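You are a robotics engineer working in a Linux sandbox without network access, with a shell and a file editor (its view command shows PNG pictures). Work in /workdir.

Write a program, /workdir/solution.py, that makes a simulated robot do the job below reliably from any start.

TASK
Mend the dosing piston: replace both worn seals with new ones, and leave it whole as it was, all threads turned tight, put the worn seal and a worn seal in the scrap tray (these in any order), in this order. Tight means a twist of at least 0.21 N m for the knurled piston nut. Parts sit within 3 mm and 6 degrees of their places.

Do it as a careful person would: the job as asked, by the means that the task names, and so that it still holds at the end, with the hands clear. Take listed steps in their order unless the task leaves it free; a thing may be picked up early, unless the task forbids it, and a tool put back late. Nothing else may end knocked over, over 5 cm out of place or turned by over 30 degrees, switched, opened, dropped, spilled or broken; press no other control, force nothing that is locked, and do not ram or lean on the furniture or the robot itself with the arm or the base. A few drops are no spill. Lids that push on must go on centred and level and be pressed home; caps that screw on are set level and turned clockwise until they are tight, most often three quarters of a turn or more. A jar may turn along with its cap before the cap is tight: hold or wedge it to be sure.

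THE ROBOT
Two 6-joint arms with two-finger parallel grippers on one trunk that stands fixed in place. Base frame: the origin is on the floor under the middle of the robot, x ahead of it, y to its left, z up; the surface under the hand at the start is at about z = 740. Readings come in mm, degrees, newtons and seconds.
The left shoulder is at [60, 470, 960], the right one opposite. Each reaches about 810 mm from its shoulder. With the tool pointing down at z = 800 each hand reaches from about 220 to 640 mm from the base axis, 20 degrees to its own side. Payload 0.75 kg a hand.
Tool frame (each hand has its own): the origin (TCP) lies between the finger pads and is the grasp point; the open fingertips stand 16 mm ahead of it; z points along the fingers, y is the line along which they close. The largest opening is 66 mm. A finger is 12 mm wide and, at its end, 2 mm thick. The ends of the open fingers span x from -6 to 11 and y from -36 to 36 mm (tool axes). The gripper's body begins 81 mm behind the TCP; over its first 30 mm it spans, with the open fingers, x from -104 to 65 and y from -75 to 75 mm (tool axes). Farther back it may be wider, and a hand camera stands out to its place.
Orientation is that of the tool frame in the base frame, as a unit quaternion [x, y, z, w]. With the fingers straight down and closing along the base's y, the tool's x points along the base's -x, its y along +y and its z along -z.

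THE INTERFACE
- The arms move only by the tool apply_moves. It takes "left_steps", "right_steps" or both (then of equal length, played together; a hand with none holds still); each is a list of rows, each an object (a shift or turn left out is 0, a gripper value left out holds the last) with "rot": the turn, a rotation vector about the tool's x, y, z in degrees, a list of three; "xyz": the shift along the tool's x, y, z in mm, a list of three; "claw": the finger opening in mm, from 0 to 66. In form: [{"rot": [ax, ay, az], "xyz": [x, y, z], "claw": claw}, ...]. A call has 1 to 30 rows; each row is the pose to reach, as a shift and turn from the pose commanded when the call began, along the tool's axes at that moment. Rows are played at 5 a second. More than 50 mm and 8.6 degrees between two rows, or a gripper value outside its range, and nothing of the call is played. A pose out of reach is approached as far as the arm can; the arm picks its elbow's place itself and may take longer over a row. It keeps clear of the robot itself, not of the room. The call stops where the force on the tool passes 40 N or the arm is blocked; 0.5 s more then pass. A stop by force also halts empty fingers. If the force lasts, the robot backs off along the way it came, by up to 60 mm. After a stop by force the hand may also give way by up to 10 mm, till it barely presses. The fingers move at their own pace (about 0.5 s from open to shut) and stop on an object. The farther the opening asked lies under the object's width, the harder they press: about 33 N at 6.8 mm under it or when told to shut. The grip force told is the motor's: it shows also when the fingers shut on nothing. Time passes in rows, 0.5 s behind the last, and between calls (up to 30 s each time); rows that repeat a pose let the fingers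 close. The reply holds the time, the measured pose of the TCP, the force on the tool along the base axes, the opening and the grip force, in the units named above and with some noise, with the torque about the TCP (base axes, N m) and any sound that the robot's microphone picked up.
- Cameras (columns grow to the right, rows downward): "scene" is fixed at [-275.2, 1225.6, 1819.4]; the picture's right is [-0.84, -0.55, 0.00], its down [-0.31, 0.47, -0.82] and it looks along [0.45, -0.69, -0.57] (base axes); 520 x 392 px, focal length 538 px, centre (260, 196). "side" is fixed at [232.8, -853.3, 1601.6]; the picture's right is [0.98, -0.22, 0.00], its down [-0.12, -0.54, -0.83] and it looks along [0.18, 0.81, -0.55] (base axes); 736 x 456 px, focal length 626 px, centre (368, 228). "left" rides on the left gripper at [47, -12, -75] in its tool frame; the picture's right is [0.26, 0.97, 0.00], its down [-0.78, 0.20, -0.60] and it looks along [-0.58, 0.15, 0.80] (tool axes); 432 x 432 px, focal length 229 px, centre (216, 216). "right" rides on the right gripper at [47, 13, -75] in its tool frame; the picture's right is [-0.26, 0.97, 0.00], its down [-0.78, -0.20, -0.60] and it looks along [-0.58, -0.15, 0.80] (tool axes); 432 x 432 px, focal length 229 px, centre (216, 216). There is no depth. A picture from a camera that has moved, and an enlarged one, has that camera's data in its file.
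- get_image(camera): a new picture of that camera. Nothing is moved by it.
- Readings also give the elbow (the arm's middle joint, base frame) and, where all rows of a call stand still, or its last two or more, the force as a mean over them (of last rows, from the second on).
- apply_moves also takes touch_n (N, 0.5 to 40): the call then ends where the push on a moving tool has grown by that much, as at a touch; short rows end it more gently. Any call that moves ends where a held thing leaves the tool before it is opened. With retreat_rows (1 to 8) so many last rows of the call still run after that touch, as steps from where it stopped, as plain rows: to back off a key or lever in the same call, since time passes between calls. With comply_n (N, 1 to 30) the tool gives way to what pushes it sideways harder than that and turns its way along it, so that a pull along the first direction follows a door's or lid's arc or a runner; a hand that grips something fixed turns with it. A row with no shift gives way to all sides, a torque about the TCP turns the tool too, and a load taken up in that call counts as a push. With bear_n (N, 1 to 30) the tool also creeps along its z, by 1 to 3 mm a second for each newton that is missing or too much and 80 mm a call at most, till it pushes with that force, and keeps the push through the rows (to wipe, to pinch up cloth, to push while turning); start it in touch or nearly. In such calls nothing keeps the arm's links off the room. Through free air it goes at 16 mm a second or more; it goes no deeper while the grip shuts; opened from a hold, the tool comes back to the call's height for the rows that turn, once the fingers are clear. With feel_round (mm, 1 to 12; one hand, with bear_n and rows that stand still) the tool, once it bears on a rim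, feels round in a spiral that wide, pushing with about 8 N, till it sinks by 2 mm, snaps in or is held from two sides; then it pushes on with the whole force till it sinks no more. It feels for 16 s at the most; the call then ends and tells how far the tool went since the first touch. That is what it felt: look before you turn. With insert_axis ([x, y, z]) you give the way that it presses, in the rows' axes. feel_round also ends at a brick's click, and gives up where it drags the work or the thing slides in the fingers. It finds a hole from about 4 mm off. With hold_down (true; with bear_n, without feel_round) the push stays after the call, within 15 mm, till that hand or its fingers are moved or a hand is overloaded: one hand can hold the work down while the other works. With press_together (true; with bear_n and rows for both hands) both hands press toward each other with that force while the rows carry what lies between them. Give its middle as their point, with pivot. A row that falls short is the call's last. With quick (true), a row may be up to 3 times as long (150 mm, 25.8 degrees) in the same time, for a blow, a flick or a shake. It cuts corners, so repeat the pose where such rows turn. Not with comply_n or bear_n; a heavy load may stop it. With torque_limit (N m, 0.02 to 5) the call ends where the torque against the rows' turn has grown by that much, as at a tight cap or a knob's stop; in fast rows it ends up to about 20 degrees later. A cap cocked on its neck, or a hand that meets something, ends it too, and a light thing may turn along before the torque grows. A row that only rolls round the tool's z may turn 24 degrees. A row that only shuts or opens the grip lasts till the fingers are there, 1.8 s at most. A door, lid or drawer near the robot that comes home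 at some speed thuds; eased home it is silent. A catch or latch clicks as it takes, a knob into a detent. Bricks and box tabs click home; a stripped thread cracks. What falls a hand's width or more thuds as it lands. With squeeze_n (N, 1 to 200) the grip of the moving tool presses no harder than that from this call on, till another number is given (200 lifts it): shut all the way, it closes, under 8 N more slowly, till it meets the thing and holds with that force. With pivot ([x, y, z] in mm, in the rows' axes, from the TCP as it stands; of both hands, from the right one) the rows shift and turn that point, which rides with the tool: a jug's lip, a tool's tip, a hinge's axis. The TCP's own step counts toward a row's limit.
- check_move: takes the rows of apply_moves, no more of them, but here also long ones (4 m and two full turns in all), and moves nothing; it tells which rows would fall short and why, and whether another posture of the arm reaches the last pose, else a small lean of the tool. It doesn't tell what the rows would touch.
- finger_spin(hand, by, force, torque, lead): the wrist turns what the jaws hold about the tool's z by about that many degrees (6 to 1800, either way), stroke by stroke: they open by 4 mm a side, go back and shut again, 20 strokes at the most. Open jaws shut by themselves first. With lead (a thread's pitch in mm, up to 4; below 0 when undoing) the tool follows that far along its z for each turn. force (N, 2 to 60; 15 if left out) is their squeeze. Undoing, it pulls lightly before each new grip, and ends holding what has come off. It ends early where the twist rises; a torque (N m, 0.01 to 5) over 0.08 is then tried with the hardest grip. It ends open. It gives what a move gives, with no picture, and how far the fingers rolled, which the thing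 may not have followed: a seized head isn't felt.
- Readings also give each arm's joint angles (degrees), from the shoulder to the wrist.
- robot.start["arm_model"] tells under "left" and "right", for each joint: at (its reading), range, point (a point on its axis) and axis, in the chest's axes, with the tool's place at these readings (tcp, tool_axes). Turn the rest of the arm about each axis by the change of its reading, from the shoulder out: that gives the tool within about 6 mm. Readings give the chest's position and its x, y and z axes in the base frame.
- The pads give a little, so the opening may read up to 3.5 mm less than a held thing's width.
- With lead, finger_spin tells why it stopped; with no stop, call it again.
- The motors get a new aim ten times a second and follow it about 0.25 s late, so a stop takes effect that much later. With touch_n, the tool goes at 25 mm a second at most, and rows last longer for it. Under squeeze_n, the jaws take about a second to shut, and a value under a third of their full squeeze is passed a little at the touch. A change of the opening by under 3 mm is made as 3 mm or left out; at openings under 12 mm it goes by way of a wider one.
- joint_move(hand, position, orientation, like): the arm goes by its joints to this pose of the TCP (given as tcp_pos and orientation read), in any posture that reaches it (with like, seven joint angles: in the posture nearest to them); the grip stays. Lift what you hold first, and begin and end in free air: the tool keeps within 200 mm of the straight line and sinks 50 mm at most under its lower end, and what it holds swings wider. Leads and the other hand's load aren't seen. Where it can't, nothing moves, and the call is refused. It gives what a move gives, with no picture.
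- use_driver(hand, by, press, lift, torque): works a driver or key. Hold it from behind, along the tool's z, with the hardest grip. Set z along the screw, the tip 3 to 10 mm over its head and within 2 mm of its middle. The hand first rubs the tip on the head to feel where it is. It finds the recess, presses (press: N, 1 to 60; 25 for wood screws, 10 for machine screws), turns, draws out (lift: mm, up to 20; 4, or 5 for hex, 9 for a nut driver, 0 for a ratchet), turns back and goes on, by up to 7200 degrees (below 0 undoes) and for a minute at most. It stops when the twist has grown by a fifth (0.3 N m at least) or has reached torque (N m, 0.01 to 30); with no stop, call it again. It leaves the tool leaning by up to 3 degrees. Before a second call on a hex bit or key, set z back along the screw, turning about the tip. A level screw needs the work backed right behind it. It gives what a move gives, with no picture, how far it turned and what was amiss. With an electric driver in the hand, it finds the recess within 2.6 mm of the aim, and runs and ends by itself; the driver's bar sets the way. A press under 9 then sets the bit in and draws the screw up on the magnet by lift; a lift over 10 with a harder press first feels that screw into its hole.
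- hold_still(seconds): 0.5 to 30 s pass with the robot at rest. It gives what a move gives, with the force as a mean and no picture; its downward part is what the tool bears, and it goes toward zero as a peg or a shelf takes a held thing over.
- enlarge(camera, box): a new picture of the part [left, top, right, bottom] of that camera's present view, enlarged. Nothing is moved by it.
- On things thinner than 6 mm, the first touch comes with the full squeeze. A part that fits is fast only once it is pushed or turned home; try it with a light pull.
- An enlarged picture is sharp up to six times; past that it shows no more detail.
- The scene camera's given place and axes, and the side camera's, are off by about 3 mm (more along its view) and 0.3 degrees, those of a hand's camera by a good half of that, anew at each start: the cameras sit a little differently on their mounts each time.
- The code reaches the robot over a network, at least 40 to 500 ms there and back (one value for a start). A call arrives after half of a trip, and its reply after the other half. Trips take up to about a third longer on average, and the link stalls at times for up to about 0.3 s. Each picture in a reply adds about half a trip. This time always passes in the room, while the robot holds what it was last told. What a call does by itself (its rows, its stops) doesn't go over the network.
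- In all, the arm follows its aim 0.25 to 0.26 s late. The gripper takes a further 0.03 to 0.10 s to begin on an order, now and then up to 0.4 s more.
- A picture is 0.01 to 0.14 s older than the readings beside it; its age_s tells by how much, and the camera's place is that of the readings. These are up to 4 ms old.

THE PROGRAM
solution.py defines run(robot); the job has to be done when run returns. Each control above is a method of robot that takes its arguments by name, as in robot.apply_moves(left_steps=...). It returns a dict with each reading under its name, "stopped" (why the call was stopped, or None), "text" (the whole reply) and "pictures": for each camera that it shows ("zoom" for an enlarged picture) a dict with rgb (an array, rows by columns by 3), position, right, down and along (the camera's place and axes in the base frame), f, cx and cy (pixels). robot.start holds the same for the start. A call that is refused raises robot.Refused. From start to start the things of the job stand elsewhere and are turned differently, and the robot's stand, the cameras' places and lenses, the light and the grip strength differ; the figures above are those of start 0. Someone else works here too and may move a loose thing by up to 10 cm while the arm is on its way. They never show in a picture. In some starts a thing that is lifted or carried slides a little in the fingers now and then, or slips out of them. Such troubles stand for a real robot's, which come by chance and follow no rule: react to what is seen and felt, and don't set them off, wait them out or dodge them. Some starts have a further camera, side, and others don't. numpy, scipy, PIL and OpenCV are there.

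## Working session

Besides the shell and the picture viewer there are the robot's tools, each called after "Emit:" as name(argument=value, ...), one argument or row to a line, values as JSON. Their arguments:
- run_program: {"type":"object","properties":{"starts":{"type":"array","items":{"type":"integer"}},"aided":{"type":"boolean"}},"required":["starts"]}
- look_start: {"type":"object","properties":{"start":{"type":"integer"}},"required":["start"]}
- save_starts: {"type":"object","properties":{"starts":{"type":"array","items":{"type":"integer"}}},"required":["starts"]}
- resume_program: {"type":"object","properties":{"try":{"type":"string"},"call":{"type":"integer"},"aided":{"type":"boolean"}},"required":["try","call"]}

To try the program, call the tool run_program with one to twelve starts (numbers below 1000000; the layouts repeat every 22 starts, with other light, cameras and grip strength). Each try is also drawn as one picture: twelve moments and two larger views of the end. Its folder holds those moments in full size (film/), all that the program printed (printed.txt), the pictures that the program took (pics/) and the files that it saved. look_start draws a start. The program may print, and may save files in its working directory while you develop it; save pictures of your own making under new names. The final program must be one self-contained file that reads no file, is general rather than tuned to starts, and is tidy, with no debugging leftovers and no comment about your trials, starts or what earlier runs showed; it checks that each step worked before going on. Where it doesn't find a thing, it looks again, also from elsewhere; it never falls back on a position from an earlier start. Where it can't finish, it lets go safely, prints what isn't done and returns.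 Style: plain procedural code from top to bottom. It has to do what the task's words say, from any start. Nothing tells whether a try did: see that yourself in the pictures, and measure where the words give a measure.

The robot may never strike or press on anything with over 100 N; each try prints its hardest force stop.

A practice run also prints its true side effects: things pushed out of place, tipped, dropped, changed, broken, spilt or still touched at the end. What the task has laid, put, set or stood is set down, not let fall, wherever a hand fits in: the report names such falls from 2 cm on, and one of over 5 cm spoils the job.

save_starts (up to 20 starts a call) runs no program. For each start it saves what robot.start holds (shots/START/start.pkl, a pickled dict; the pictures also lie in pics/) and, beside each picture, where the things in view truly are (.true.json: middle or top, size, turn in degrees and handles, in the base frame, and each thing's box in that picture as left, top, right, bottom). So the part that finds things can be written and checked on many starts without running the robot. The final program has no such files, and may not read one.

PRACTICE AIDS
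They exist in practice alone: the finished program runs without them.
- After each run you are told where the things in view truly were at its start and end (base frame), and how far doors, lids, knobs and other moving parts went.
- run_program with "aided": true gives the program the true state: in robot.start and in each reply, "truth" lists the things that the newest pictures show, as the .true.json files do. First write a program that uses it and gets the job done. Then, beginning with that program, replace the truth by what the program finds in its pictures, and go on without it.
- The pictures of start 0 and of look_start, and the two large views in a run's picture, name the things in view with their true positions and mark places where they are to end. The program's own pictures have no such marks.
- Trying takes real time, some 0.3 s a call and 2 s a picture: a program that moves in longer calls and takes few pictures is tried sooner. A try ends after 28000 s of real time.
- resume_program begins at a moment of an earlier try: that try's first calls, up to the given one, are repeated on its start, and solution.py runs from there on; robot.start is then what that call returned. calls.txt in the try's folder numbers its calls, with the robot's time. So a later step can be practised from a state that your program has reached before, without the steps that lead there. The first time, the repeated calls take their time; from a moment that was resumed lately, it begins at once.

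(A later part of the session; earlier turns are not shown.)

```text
truly, at the start (base frame, mm): new seal middle [506.0, 133.0, 745.0], turned 94.0 degrees; guide ring middle [392.0, 113.0, 834.0], turned -90.0 degrees; new seal middle [222.0, 6.0, 745.0], turned -47.0 degrees; follower plate middle [392.0, 113.0, 858.0], turned -90.0 degrees; knurled piston nut middle [392.0, 113.0, 872.0], turned -90.0 degrees; worn seal middle [392.0, 113.0, 820.0], turned -90.0 degrees; worn seal middle [392.0, 113.0, 847.0], turned -90.0 degrees; scrap top [399.0, 245.0, 744.0], turned -93.0 degrees; white spares box left front ear middle [280.0, -165.0, 741.0], turned to -0.0 degrees (shut 90.0, open 0.0); white spares box left side middle [372.0, -165.0, 741.0], turned to -0.0 degrees (shut 90.0, open 0.0); white spares box left back ear middle [464.0, -166.0, 741.0], turned to 0.0 degrees (shut 90.0, open 0.0); scrap tray middle [399.0, 245.0, 754.0], turned -93.0 degrees; white spares box front wall middle [280.0, -272.0, 741.0], turned to -0.0 degrees (shut 90.0, open 0.0); white spares box wall top middle [251.0, -272.0, 741.0], turned to -0.0 degrees (shut 90.0, open 0.0); white spares box inner wall middle [223.0, -272.0, 741.0], turned to -0.0 degrees (shut 90.0, open 0.0); white spares box middle [372.0, -272.0, 741.0], turned -90.0 degrees
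truly, at the end (base frame, mm): new seal middle [392.0, 113.0, 847.0], turned 166.0 degrees; guide ring middle [392.0, 112.0, 834.0], turned -12.0 degrees; new seal middle [392.0, 112.0, 820.0], turned 85.0 degrees; follower plate middle [392.0, 112.0, 858.0], turned -90.0 degrees; knurled piston nut middle [392.0, 113.0, 871.0], turned -3.0 degrees; worn seal middle [376.0, 250.0, 749.0], turned -98.0 degrees; worn seal middle [430.0, 250.0, 749.0], turned -43.0 degrees; scrap top [402.0, 252.0, 744.0], turned -92.0 degrees; seal tin middle [272.0, -483.0, 750.0], turned -78.0 degrees; knurled coil nut middle [262.0, 453.0, 748.0], turned 90.0 degrees; coil plug middle [327.0, 452.0, 754.0], turned -90.0 degrees; knurled coil nut middle [262.0, 513.0, 748.0], turned 90.0 degrees; coil plug middle [327.0, 513.0, 754.0], turned -90.0 degrees; bronze silencer middle [404.0, 487.0, 770.0], turned -90.0 degrees; knurled coil nut middle [262.0, 393.0, 748.0], turned 90.0 degrees; coil plug middle [327.0, 393.0, 754.0], turned -90.0 degrees
truly, parts that move: white spares box left front ear turns from 90 (shut) to 0 (open) degrees: -0 at the start, -0 to -0 on the way, -0 at the end; white spares box left side turns from 90 (shut) to 0 (open) degrees: -0 at the start, -0 to -0 on the way, -0 at the end; white spares box left back ear turns from 90 (shut) to 0 (open) degrees: 0 at the start, 0 to 0 on the way, 0 at the end; white spares box front wall turns from 90 (shut) to 0 (open) degrees: -0 at the start, -0 to -0 on the way, -0 at the end; white spares box wall top turns from 90 (shut) to 0 (open) degrees: -0 at the start, -0 to -0 on the way, -0 at the end; white spares box inner wall turns from 90 (shut) to 0 (open) degrees: -0 at the start, -0 to -0 on the way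, -0 at the end; white spares box right front ear turns from 90 (shut) to 0 (open) degrees: -0 at the start, -0 to -0 on the way, -0 at the end; white spares box right side turns from 90 (shut) to 0 (open) degrees: -0 at the start, -0 to -0 on the way, -0 at the end
The nut is tight with 0.40 N m.
The piston is mended and the worn seals are in the scrap tray.

start 519: the program ran to its end; ended at 726 s after 587 calls; force stops 0; side effects: none; picture: runs/048_start519/film.png
truly, at the start (base frame, mm): new seal middle [274.0, 95.0, 745.0], turned -103.0 degrees; guide ring middle [392.0, 63.0, 834.0], turned -90.0 degrees; new seal middle [442.0, -17.0, 745.0], turned -73.0 degrees; follower plate middle [392.0, 63.0, 858.0], turned -90.0 degrees; knurled piston nut middle [392.0, 63.0, 872.0], turned -90.0 degrees; worn seal middle [392.0, 63.0, 820.0], turned -90.0 degrees; worn seal middle [392.0, 63.0, 847.0], turned -90.0 degrees; scrap top [336.0, 204.0, 744.0], turned -82.0 degrees; bronze silencer middle [404.0, 368.0, 770.0], turned -90.0 degrees; scrap tray middle [336.0, 204.0, 754.0], turned -82.0 degrees; pressure gauge middle [460.0, 368.0, 778.0], turned -90.0 degrees; coil plug middle [327.0, 343.0, 754.0], turned -90.0 degrees; white spares box left side middle [372.0, -215.0, 741.0], turned to -0.0 degrees (shut 90.0, open 0.0); white spares box left front ear middle [280.0, -215.0, 741.0], turned to -0.0 degrees (shut 90.0, open 0.0); knurled coil nut middle [262.0, 343.0, 748.0], turned 90.0 degrees; white spares box left back ear middle [464.0, -215.0, 741.0], turned to 0.0 degrees (shut 90.0, open 0.0)
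truly, at the end (base frame, mm): new seal middle [392.0, 63.0, 847.0], turned -93.0 degrees; guide ring middle [392.0, 63.0, 834.0], turned -91.0 degrees; new seal middle [392.0, 63.0, 820.0], turned -93.0 degrees; follower plate middle [392.0, 63.0, 858.0], turned -72.0 degrees; knurled piston nut middle [392.0, 63.0, 872.0], turned -36.0 degrees; worn seal middle [368.0, 209.0, 749.0], turned 120.0 degrees; worn seal middle [314.0, 197.0, 749.0], turned -75.0 degrees; scrap top [341.0, 201.0, 744.0], turned -81.0 degrees; knurled coil nut middle [262.0, 463.0, 748.0], turned 90.0 degrees; coil plug middle [327.0, 463.0, 754.0], turned -90.0 degrees; seal tin middle [272.0, -532.0, 750.0], turned -78.0 degrees; knurled coil nut middle [262.0, 403.0, 748.0], turned 90.0 degrees; bronze silencer middle [404.0, 438.0, 770.0], turned -90.0 degrees; coil plug middle [327.0, 403.0, 754.0], turned -90.0 degrees; white spares box right front ear middle [280.0, -429.0, 741.0], turned to -0.0 degrees (shut 90.0, open 0.0); bronze silencer middle [404.0, 368.0, 770.0], turned -90.0 degrees
truly, parts that move: white spares box left side turns from 90 (shut) to 0 (open) degrees: -0 at the start, -0 to -0 on the way, -0 at the end; white spares box left front ear turns from 90 (shut) to 0 (open) degrees: -0 at the start, -0 to -0 on the way, -0 at the end; white spares box left back ear turns from 90 (shut) to 0 (open) degrees: 0 at the start, 0 to 0 on the way, 0 at the end; white spares box right front ear turns from 90 (shut) to 0 (open) degrees: -0 at the start, -0 to -0 on the way, -0 at the end; white spares box right side turns from 90 (shut) to 0 (open) degrees: -0 at the start, -0 to -0 on the way, -0 at the end; white spares box wall top turns from 90 (shut) to 0 (open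) degrees: -0 at the start, -0 to -0 on the way, -0 at the end; white spares box front wall turns from 90 (shut) to 0 (open) degrees: -0 at the start, -0 to -0 on the way, -0 at the end; white spares box inner wall turns from 90 (shut) to 0 (open) degrees: -0 at the start, -0 to -0 on the way, -0 at the end
The nut is tight with 0.37 N m.
The piston is mended and the worn seals are in the scrap tray.

start 520: the program ran to its end; ended at 752 s after 551 calls; force stops 0; side effects: none; picture: runs/048_start520/film.png
truly, at the start (base frame, mm): new seal middle [348.0, 156.0, 745.0], turned -125.0 degrees; guide ring middle [442.0, 163.0, 834.0], turned -90.0 degrees; new seal middle [500.0, 74.0, 745.0], turned -107.0 degrees; follower plate middle [442.0, 163.0, 858.0], turned -90.0 degrees; knurled piston nut middle [442.0, 163.0, 872.0], turned -90.0 degrees; worn seal middle [442.0, 163.0, 820.0], turned -90.0 degrees; worn seal middle [442.0, 163.0, 847.0], turned -90.0 degrees; scrap top [460.0, 304.0, 744.0], turned -91.0 degrees; white spares box left front ear middle [330.0, -115.0, 741.0], turned to -0.0 degrees (shut 90.0, open 0.0); white spares box left side middle [422.0, -115.0, 741.0], turned to -0.0 degrees (shut 90.0, open 0.0); white spares box front wall middle [330.0, -222.0, 741.0], turned to -0.0 degrees (shut 90.0, open 0.0); white spares box left back ear middle [514.0, -116.0, 741.0], turned to 0.0 degrees (shut 90.0, open 0.0); white spares box wall top middle [301.0, -222.0, 741.0], turned to -0.0 degrees (shut 90.0, open 0.0); white spares box middle [422.0, -222.0, 741.0], turned -90.0 degrees; white spares box inner wall middle [273.0, -222.0, 741.0], turned to -0.0 degrees (shut 90.0, open 0.0); white spares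 box back wall middle [515.0, -222.0, 741.0], turned to -0.0 degrees (shut 90.0, open 0.0)
truly, at the end (base frame, mm): new seal middle [442.0, 163.0, 820.0], turned 22.0 degrees; guide ring middle [442.0, 163.0, 834.0], turned -92.0 degrees; new seal middle [443.0, 163.0, 847.0], turned -118.0 degrees; follower plate middle [443.0, 162.0, 858.0], turned -93.0 degrees; knurled piston nut middle [442.0, 162.0, 871.0], turned -41.0 degrees; worn seal middle [439.0, 306.0, 749.0], turned -75.0 degrees; worn seal middle [499.0, 302.0, 749.0], turned -13.0 degrees; scrap top [470.0, 303.0, 744.0], turned -92.0 degrees; knurled coil nut middle [312.0, 443.0, 748.0], turned 90.0 degrees; knurled coil nut middle [312.0, 503.0, 748.0], turned 90.0 degrees; seal tin middle [322.0, -433.0, 750.0], turned -78.0 degrees; knurled coil nut middle [312.0, 563.0, 748.0], turned 90.0 degrees; coil plug middle [377.0, 443.0, 754.0], turned -90.0 degrees; coil plug middle [377.0, 503.0, 754.0], turned -90.0 degrees; coil plug middle [377.0, 563.0, 754.0], turned -90.0 degrees; bronze silencer middle [454.0, 467.0, 770.0], turned -90.0 degrees
truly, parts that move: white spares box left front ear turns from 90 (shut) to 0 (open) degrees: -0 at the start, -0 to -0 on the way, -0 at the end; white spares box left side turns from 90 (shut) to 0 (open) degrees: -0 at the start, -0 to -0 on the way, -0 at the end; white spares box front wall turns from 90 (shut) to 0 (open) degrees: -0 at the start, -0 to -0 on the way, -0 at the end; white spares box left back ear turns from 90 (shut) to 0 (open) degrees: 0 at the start, 0 to 0 on the way, 0 at the end; white spares box wall top turns from 90 (shut) to 0 (open) degrees: -0 at the start, -0 to -0 on the way, -0 at the end; white spares box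 inner wall turns from 90 (shut) to 0 (open) degrees: -0 at the start, -0 to -0 on the way, -0 at the end; white spares box back wall turns from 90 (shut) to 0 (open) degrees: -0 at the start, -0 to -0 on the way, -0 at the end; white spares box right front ear turns from 90 (shut) to 0 (open) degrees: -0 at the start, -0 to -0 on the way, -0 at the end
The nut is tight with 0.40 N m.
The piston is mended and the worn seals are in the scrap tray.

start 521: the program ran to its end; ended at 750 s after 563 calls; force stops 0; side effects: none; picture: runs/048_start521/film.png
truly, at the start (base frame, mm): new seal middle [519.0, 170.0, 745.0], turned 56.0 degrees; guide ring middle [442.0, 113.0, 834.0], turned -90.0 degrees; new seal middle [519.0, 35.0, 745.0], turned 26.0 degrees; follower plate middle [442.0, 113.0, 858.0], turned -90.0 degrees; knurled piston nut middle [442.0, 113.0, 872.0], turned -90.0 degrees; worn seal middle [442.0, 113.0, 820.0], turned -90.0 degrees; worn seal middle [442.0, 113.0, 847.0], turned -90.0 degrees; scrap top [339.0, 225.0, 744.0], turned -116.0 degrees; bronze silencer middle [454.0, 418.0, 770.0], turned -90.0 degrees; pressure gauge middle [510.0, 418.0, 778.0], turned -90.0 degrees; coil plug middle [377.0, 393.0, 754.0], turned -90.0 degrees; bronze silencer middle [454.0, 488.0, 770.0], turned -90.0 degrees; coil plug middle [377.0, 453.0, 754.0], turned -90.0 degrees; stem elbow middle [510.0, 481.0, 765.0], turned -90.0 degrees; knurled coil nut middle [312.0, 393.0, 748.0], turned 90.0 degrees; white spares box left front ear middle [330.0, -165.0, 741.0], turned to -0.0 degrees (shut 90.0, open 0.0)
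truly, at the end (base frame, mm): new seal middle [442.0, 113.0, 847.0], turned -56.0 degrees; guide ring middle [442.0, 112.0, 834.0], turned -91.0 degrees; new seal middle [442.0, 113.0, 820.0], turned 135.0 degrees; follower plate middle [442.0, 113.0, 858.0], turned -93.0 degrees; knurled piston nut middle [442.0, 113.0, 871.0], turned -45.0 degrees; worn seal middle [364.0, 209.0, 749.0], turned -68.0 degrees; worn seal middle [312.0, 234.0, 749.0], turned -88.0 degrees; scrap top [339.0, 218.0, 744.0], turned -117.0 degrees; knurled coil nut middle [312.0, 453.0, 748.0], turned 90.0 degrees; knurled coil nut middle [312.0, 513.0, 748.0], turned 90.0 degrees; seal tin middle [322.0, -482.0, 750.0], turned -78.0 degrees; knurled coil nut middle [312.0, 393.0, 748.0], turned 90.0 degrees; coil plug middle [377.0, 453.0, 754.0], turned -90.0 degrees; coil plug middle [377.0, 513.0, 754.0], turned -90.0 degrees; coil plug middle [377.0, 393.0, 754.0], turned -90.0 degrees; white spares box right front ear middle [330.0, -379.0, 741.0], turned to -0.0 degrees (shut 90.0, open 0.0)
truly, parts that move: white spares box left front ear turns from 90 (shut) to 0 (open) degrees: -0 at the start, -0 to -0 on the way, -0 at the end; white spares box right front ear turns from 90 (shut) to 0 (open) degrees: -0 at the start, -0 to -0 on the way, -0 at the end; white spares box left side turns from 90 (shut) to 0 (open) degrees: -0 at the start, -0 to -0 on the way, -0 at the end; white spares box left back ear turns from 90 (shut) to 0 (open) degrees: 0 at the start, 0 to 0 on the way, 0 at the end; white spares box front wall turns from 90 (shut) to 0 (open) degrees: -0 at the start, -0 to -0 on the way, -0 at the end; white spares box wall top turns from 90 (shut) to 0 (open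) degrees: -0 at the start, -0 to -0 on the way, -0 at the end; white spares box inner wall turns from 90 (shut) to 0 (open) degrees: -0 at the start, -0 to -0 on the way, -0 at the end; white spares box left lid wing turns from 90 (shut) to 0 (open) degrees: 0 at the start, 0 to 0 on the way, 0 at the end
The nut is tight with 0.39 N m.
The piston is mended and the worn seals are in the scrap tray.

start 528: the program ran to its end; ended at 947 s after 616 calls; force stops 0; side effects: none; picture: runs/048_start528/film.png
truly, at the start (base frame, mm): new seal middle [639.0, 78.0, 745.0], turned -90.0 degrees; guide ring middle [542.0, 163.0, 834.0], turned -90.0 degrees; new seal middle [406.0, 2.0, 745.0], turned 19.0 degrees; follower plate middle [542.0, 163.0, 858.0], turned -90.0 degrees; knurled piston nut middle [542.0, 163.0, 872.0], turned -90.0 degrees; worn seal middle [542.0, 163.0, 820.0], turned -90.0 degrees; worn seal middle [542.0, 163.0, 847.0], turned -90.0 degrees; scrap top [410.0, 182.0, 744.0], turned -119.0 degrees; white spares box left front ear middle [430.0, -115.0, 741.0], turned to -0.0 degrees (shut 90.0, open 0.0); white spares box inner wall middle [373.0, -222.0, 741.0], turned to -0.0 degrees (shut 90.0, open 0.0); scrap tray middle [410.0, 182.0, 754.0], turned -119.0 degrees; white spares box wall top middle [401.0, -222.0, 741.0], turned to -0.0 degrees (shut 90.0, open 0.0); white spares box front wall middle [430.0, -222.0, 741.0], turned to -0.0 degrees (shut 90.0, open 0.0); white spares box left side middle [522.0, -115.0, 741.0], turned to -0.0 degrees (shut 90.0, open 0.0); knurled coil nut middle [412.0, 443.0, 748.0], turned 90.0 degrees; coil plug middle [477.0, 443.0, 754.0], turned -90.0 degrees
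truly, at the end (base frame, mm): new seal middle [542.0, 162.0, 820.0], turned -180.0 degrees; guide ring middle [542.0, 163.0, 834.0], turned -93.0 degrees; new seal middle [542.0, 163.0, 847.0], turned 35.0 degrees; follower plate middle [542.0, 163.0, 858.0], turned -95.0 degrees; knurled piston nut middle [542.0, 163.0, 871.0], turned -64.0 degrees; worn seal middle [389.0, 200.0, 749.0], turned 178.0 degrees; worn seal middle [438.0, 171.0, 749.0], turned -97.0 degrees; scrap top [415.0, 182.0, 744.0], turned -120.0 degrees; knurled coil nut middle [412.0, 443.0, 748.0], turned 90.0 degrees; knurled coil nut middle [412.0, 503.0, 748.0], turned 90.0 degrees; seal tin middle [422.0, -432.0, 750.0], turned -78.0 degrees; knurled coil nut middle [412.0, 563.0, 748.0], turned 90.0 degrees; coil plug middle [477.0, 443.0, 754.0], turned -90.0 degrees; coil plug middle [477.0, 503.0, 754.0], turned -90.0 degrees; coil plug middle [477.0, 563.0, 754.0], turned -90.0 degrees; white spares box right front ear middle [430.0, -329.0, 741.0], turned to -0.0 degrees (shut 90.0, open 0.0)
truly, parts that move: white spares box left front ear turns from 90 (shut) to 0 (open) degrees: -0 at the start, -0 to -0 on the way, -0 at the end; white spares box inner wall turns from 90 (shut) to 0 (open) degrees: -0 at the start, -0 to -0 on the way, -0 at the end; white spares box wall top turns from 90 (shut) to 0 (open) degrees: -0 at the start, -0 to -0 on the way, -0 at the end; white spares box front wall turns from 90 (shut) to 0 (open) degrees: -0 at the start, -0 to -0 on the way, -0 at the end; white spares box left side turns from 90 (shut) to 0 (open) degrees: -0 at the start, -0 to -0 on the way, -0 at the end; white spares box right front ear turns from 90 (shut) to 0 (open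) degrees: -0 at the start, -0 to -0 on the way, -0 at the end; white spares box left back ear turns from 90 (shut) to 0 (open) degrees: 0 at the start, 0 to 0 on the way, 0 at the end; white spares box left lid wing turns from 90 (shut) to 0 (open) degrees: 0 at the start, 0 to 0 on the way, 0 at the end
The nut is tight with 0.42 N m.
Trouble: the worn seal is not where it was. Taking stock again.
The piston is mended and the worn seals are in the scrap tray.

start 535: the program ran to its end; ended at 967 s after 623 calls; force stops 0; side effects: none; picture: runs/048_start535/film.png
truly, at the start (base frame, mm): new seal middle [321.0, -21.0, 745.0], turned 166.0 degrees; guide ring middle [427.0, -127.0, 834.0], turned -135.0 degrees; new seal middle [356.0, -205.0, 745.0], turned 29.0 degrees; follower plate middle [427.0, -127.0, 858.0], turned -135.0 degrees; knurled piston nut middle [427.0, -127.0, 872.0], turned -135.0 degrees; worn seal middle [427.0, -127.0, 820.0], turned -135.0 degrees; worn seal middle [427.0, -127.0, 847.0], turned -135.0 degrees; scrap top [515.0, -2.0, 744.0], turned -140.0 degrees; piston leaflet middle [598.0, -320.0, 873.0], turned -129.0 degrees; white spares box left back ear middle [282.0, -374.0, 741.0], turned to 0.0 degrees (shut 90.0, open 0.0); white spares box left lid wing middle [338.0, -446.0, 741.0], turned to 0.0 degrees (shut 90.0, open 0.0); white spares box left side middle [217.0, -309.0, 741.0], turned to -0.0 degrees (shut 90.0, open 0.0); white spares box back wall middle [207.0, -450.0, 741.0], turned to -0.0 degrees (shut 90.0, open 0.0); white spares box lid middle [268.0, -512.0, 741.0], turned to -0.0 degrees (shut 90.0, open 0.0); white spares box left front ear middle [152.0, -244.0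, 741.0], turned to -0.0 degrees (shut 90.0, open 0.0); white spares box middle [141.0, -385.0, 741.0], turned -135.0 degrees
truly, at the end (base frame, mm): new seal middle [427.0, -127.0, 847.0], turned 147.0 degrees; guide ring middle [427.0, -127.0, 834.0], turned -139.0 degrees; new seal middle [428.0, -127.0, 820.0], turned 60.0 degrees; follower plate middle [427.0, -127.0, 858.0], turned -130.0 degrees; knurled piston nut middle [427.0, -127.0, 871.0], turned -25.0 degrees; worn seal middle [537.0, -26.0, 749.0], turned 137.0 degrees; worn seal middle [500.0, 16.0, 749.0], turned -109.0 degrees; scrap top [517.0, -6.0, 744.0], turned -140.0 degrees; white spares box lid middle [268.0, -512.0, 741.0], turned to -0.0 degrees (shut 90.0, open 0.0); white spares box back wall middle [207.0, -450.0, 741.0], turned to -0.0 degrees (shut 90.0, open 0.0); white spares box left lid wing middle [338.0, -446.0, 741.0], turned to 0.0 degrees (shut 90.0, open 0.0); white spares box left back ear middle [282.0, -374.0, 741.0], turned to 0.0 degrees (shut 90.0, open 0.0); white spares box lid flap middle [326.0, -570.0, 741.0], turned to 0.0 degrees (shut 90.0, open 0.0); white spares box right lid wing middle [202.0, -582.0, 741.0], turned to 0.0 degrees (shut 90.0, open 0.0); white spares box middle [141.0, -385.0, 741.0], turned -135.0 degrees; white spares box left side middle [217.0, -309.0, 741.0], turned to -0.0 degrees (shut 90.0, open 0.0)
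truly, parts that move: white spares box left back ear turns from 90 (shut) to 0 (open) degrees: 0 at the start, 0 to 0 on the way, 0 at the end; white spares box left lid wing turns from 90 (shut) to 0 (open) degrees: 0 at the start, 0 to 0 on the way, 0 at the end; white spares box left side turns from 90 (shut) to 0 (open) degrees: -0 at the start, -0 to -0 on the way, -0 at the end; white spares box back wall turns from 90 (shut) to 0 (open) degrees: -0 at the start, -0 to -0 on the way, -0 at the end; white spares box lid turns from 90 (shut) to 0 (open) degrees: -0 at the start, -0 to -0 on the way, -0 at the end; white spares box left front ear turns from 90 (shut) to 0 (open) degrees: -0 at the start, -0 to -0 on the way, -0 at the end; white spares box lid flap turns from 90 (shut) to 0 (open) degrees: 0 at the start, 0 to 0 on the way, 0 at the end; white spares box right lid wing turns from 90 (shut) to 0 (open) degrees: 0 at the start, 0 to 0 on the way, 0 at the end
Trouble: the nut is not where it was. Taking stock again.
The nut is tight with 0.40 N m.
The piston is mended and the worn seals are in the scrap tray.
```

```bash
cd /workdir; cmp solution.py runs/048_start535/solution.py && cmp solution.py runs/047_start500/solution.py && echo same
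python3 - <<'E'
import glob,cv2,numpy as np
ims=[]
for d in sorted(glob.glob('runs/047_start*')+glob.glob('runs/048_start*')):
    f=sorted(glob.glob(d+'/film/*.png'))[-1]
    im=cv2.imread(f); h,w=im.shape[:2]
    hsv=cv2.cvtColor(im,cv2.COLOR_BGR2HSV)
    red=(((hsv[...,0]<6)|(hsv[...,0]>174))&(hsv[...,1]>140)&(hsv[...,2]>90)).astype(np.uint8)
    red=cv2.morphologyEx(red,cv2.MORPH_CLOSE,np.ones((9,9)))
    n,l,st,c=cv2.connectedComponentsWithStats(red)
    k=1+st[1:,4].argmax() if n>1 else 0
    x,y=c[k].astype(int); r=85
    x=min(max(x,r),w-r); y=min(max(y-10,r),h-r)
    t=cv2.resize(im[y-r:y+r,x-r:x+r],(260,260),interpolation=cv2.INTER_CUBIC)
    cv2.putText(t,d[-3:],(4,18),0,.6,(0,0,0),3);cv2.putText(t,d[-3:],(4,18),0,.6,(0,255,255),1)
    ims.append(t)
cv2.imwrite('ends_047_048.png',np.vstack([np.hstack(ims[i:i+6]) for i in range(0,24,6)]))
E
grep -n "#" solution.py | grep -v "^.*-----" | cut -c1-170; grep -c . solution.py; grep -n "open(\|import" solution.py
for d in runs/047_start* runs/048_start*; do echo "$d $(grep -c 'slipped out' $d/printed.txt) $(grep -c 'not where it was' $d/printed.txt) $(grep tight $d/printed.txt)"; done
```

```text
same
18:# The arms. Joints: waist, shoulder, elbow, forearm roll, wrist pitch, wrist roll.
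23:FRICTION = np.array([.28, .75, .45, .1, .1, .28])       # how far a moving joint trails its aim
24:WIDEST, EMPTY = 66., 5.                                 # openings of the fingers
26:S = {}      # all that is known of the robot and the work
439:# Outer radius, bore radius and height.
445:FLANGE = 75.                        # the height of the piston's flange over the table; the others count from the flange
449:PITCH, STROKE = 1.5, 150            # the nut's thread, and how far the wrist rolls to either side
450:TIGHT, TIGHT_ENOUGH = .35, .28      # N m: the twist that is aimed at, and the least if the fingers slip before it
451:HOME = 3.                           # a nut that stands no higher than this over its seat is home
452:FREE = 2.5                          # a part that follows a light pull this far is free
453:ROUNDS = 16                         # how often the job is taken up again after a trouble
454:GOOD = .42                          # the share of an outline that has to be found
623:CELL, MAP_HALF = 2., 330.       # the map of the table round the piston
800:CRUISE, LOOKOUT = 922., 1035.       # heights at which the hand clears the piston, and the leaflet too
1274
9:import functools
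11:import cv2
12:import numpy as np
13:from scipy.spatial.transform import Rotation
runs/047_start500 1 0 The nut is tight with 0.37 N m.
runs/047_start501 2 1 The nut is tight with 0.40 N m.
runs/047_start502 1 0 The nut is tight with 0.38 N m.
runs/047_start503 0 0 The nut is tight with 0.45 N m.
runs/047_start504 0 1 The nut is tight with 0.39 N m.
runs/047_start505 0 0 The nut is tight with 0.50 N m.
runs/047_start506 3 0 The nut is tight with 0.39 N m.
runs/047_start507 0 0 The nut is tight with 0.38 N m.
runs/047_start508 2 0 The nut is tight with 0.39 N m.
runs/047_start509 0 0 The nut is tight with 0.42 N m.
runs/047_start510 0 0 The nut is tight with 0.46 N m.
runs/047_start513 0 0 The nut is tight with 0.41 N m.
runs/048_start511 0 0 The nut is tight with 0.37 N m.
runs/048_start512 0 0 The nut is tight with 0.35 N m.
runs/048_start514 0 1 The nut is tight with 0.38 N m.
runs/048_start515 1 1 The nut is tight with 0.40 N m.
runs/048_start516 0 1 The nut is tight with 0.38 N m.
runs/048_start517 0 0 The nut is tight with 0.36 N m.
runs/048_start518 0 0 The nut is tight with 0.40 N m.
runs/048_start519 0 0 The nut is tight with 0.37 N m.
runs/048_start520 0 0 The nut is tight with 0.40 N m.
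runs/048_start521 0 0 The nut is tight with 0.39 N m.
runs/048_start528 0 1 The nut is tight with 0.42 N m.
runs/048_start535 0 1 The nut is tight with 0.40 N m.
```

View /workdir/ends_047_048.png

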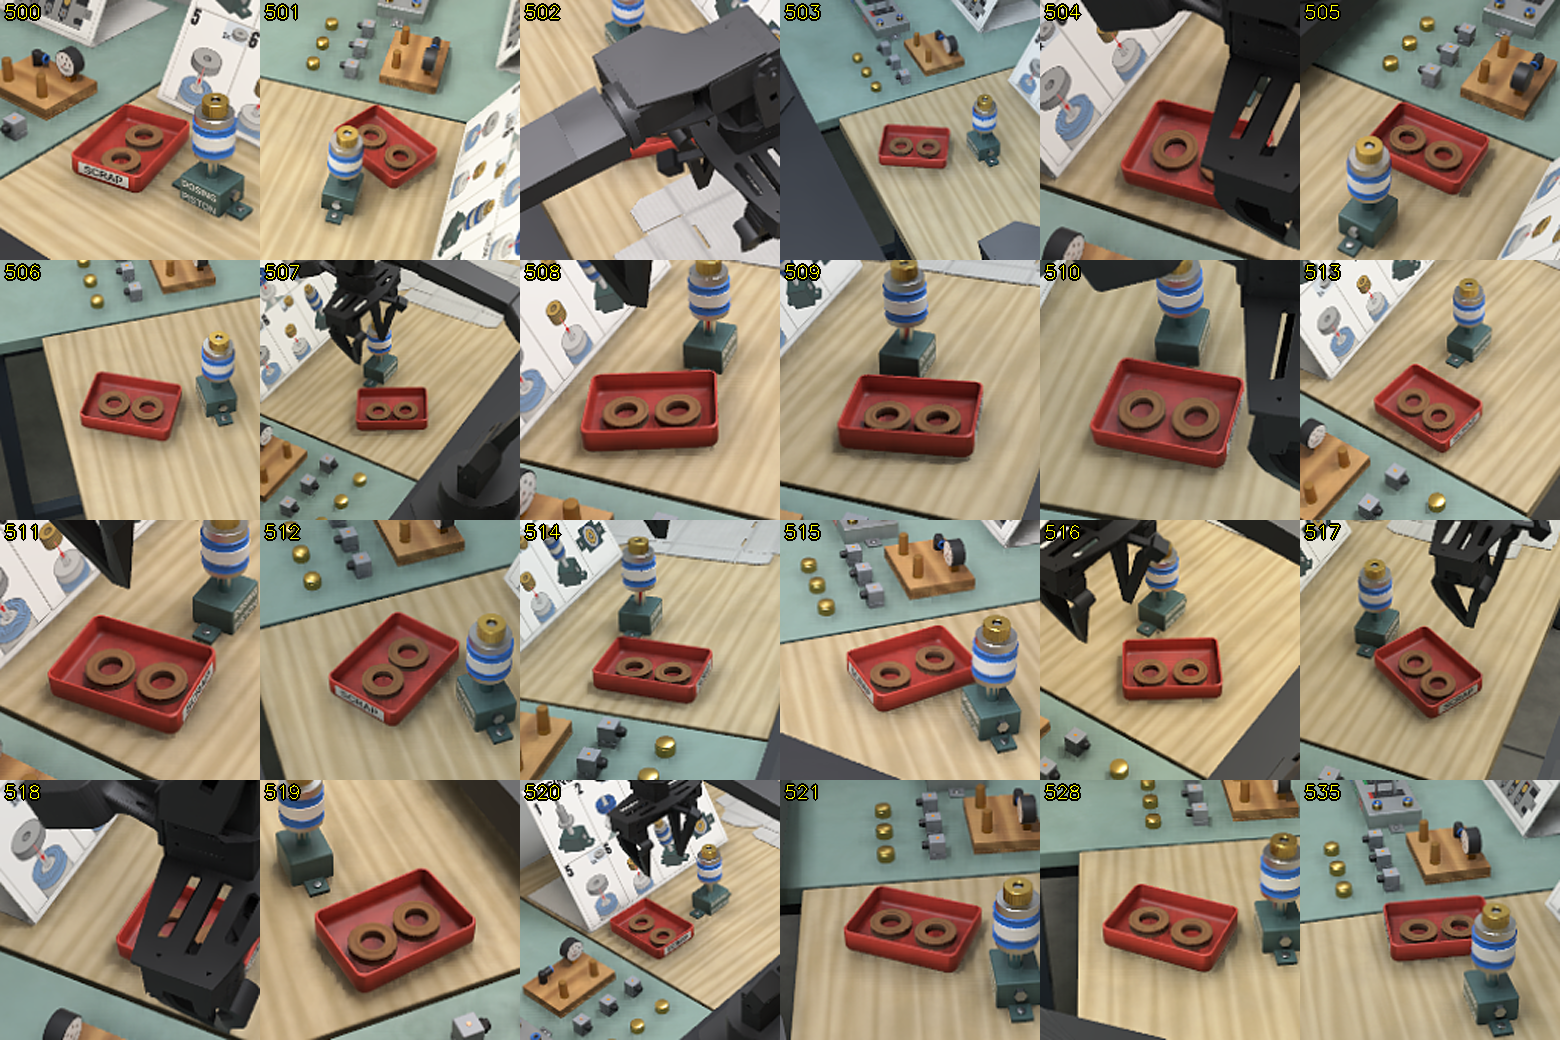

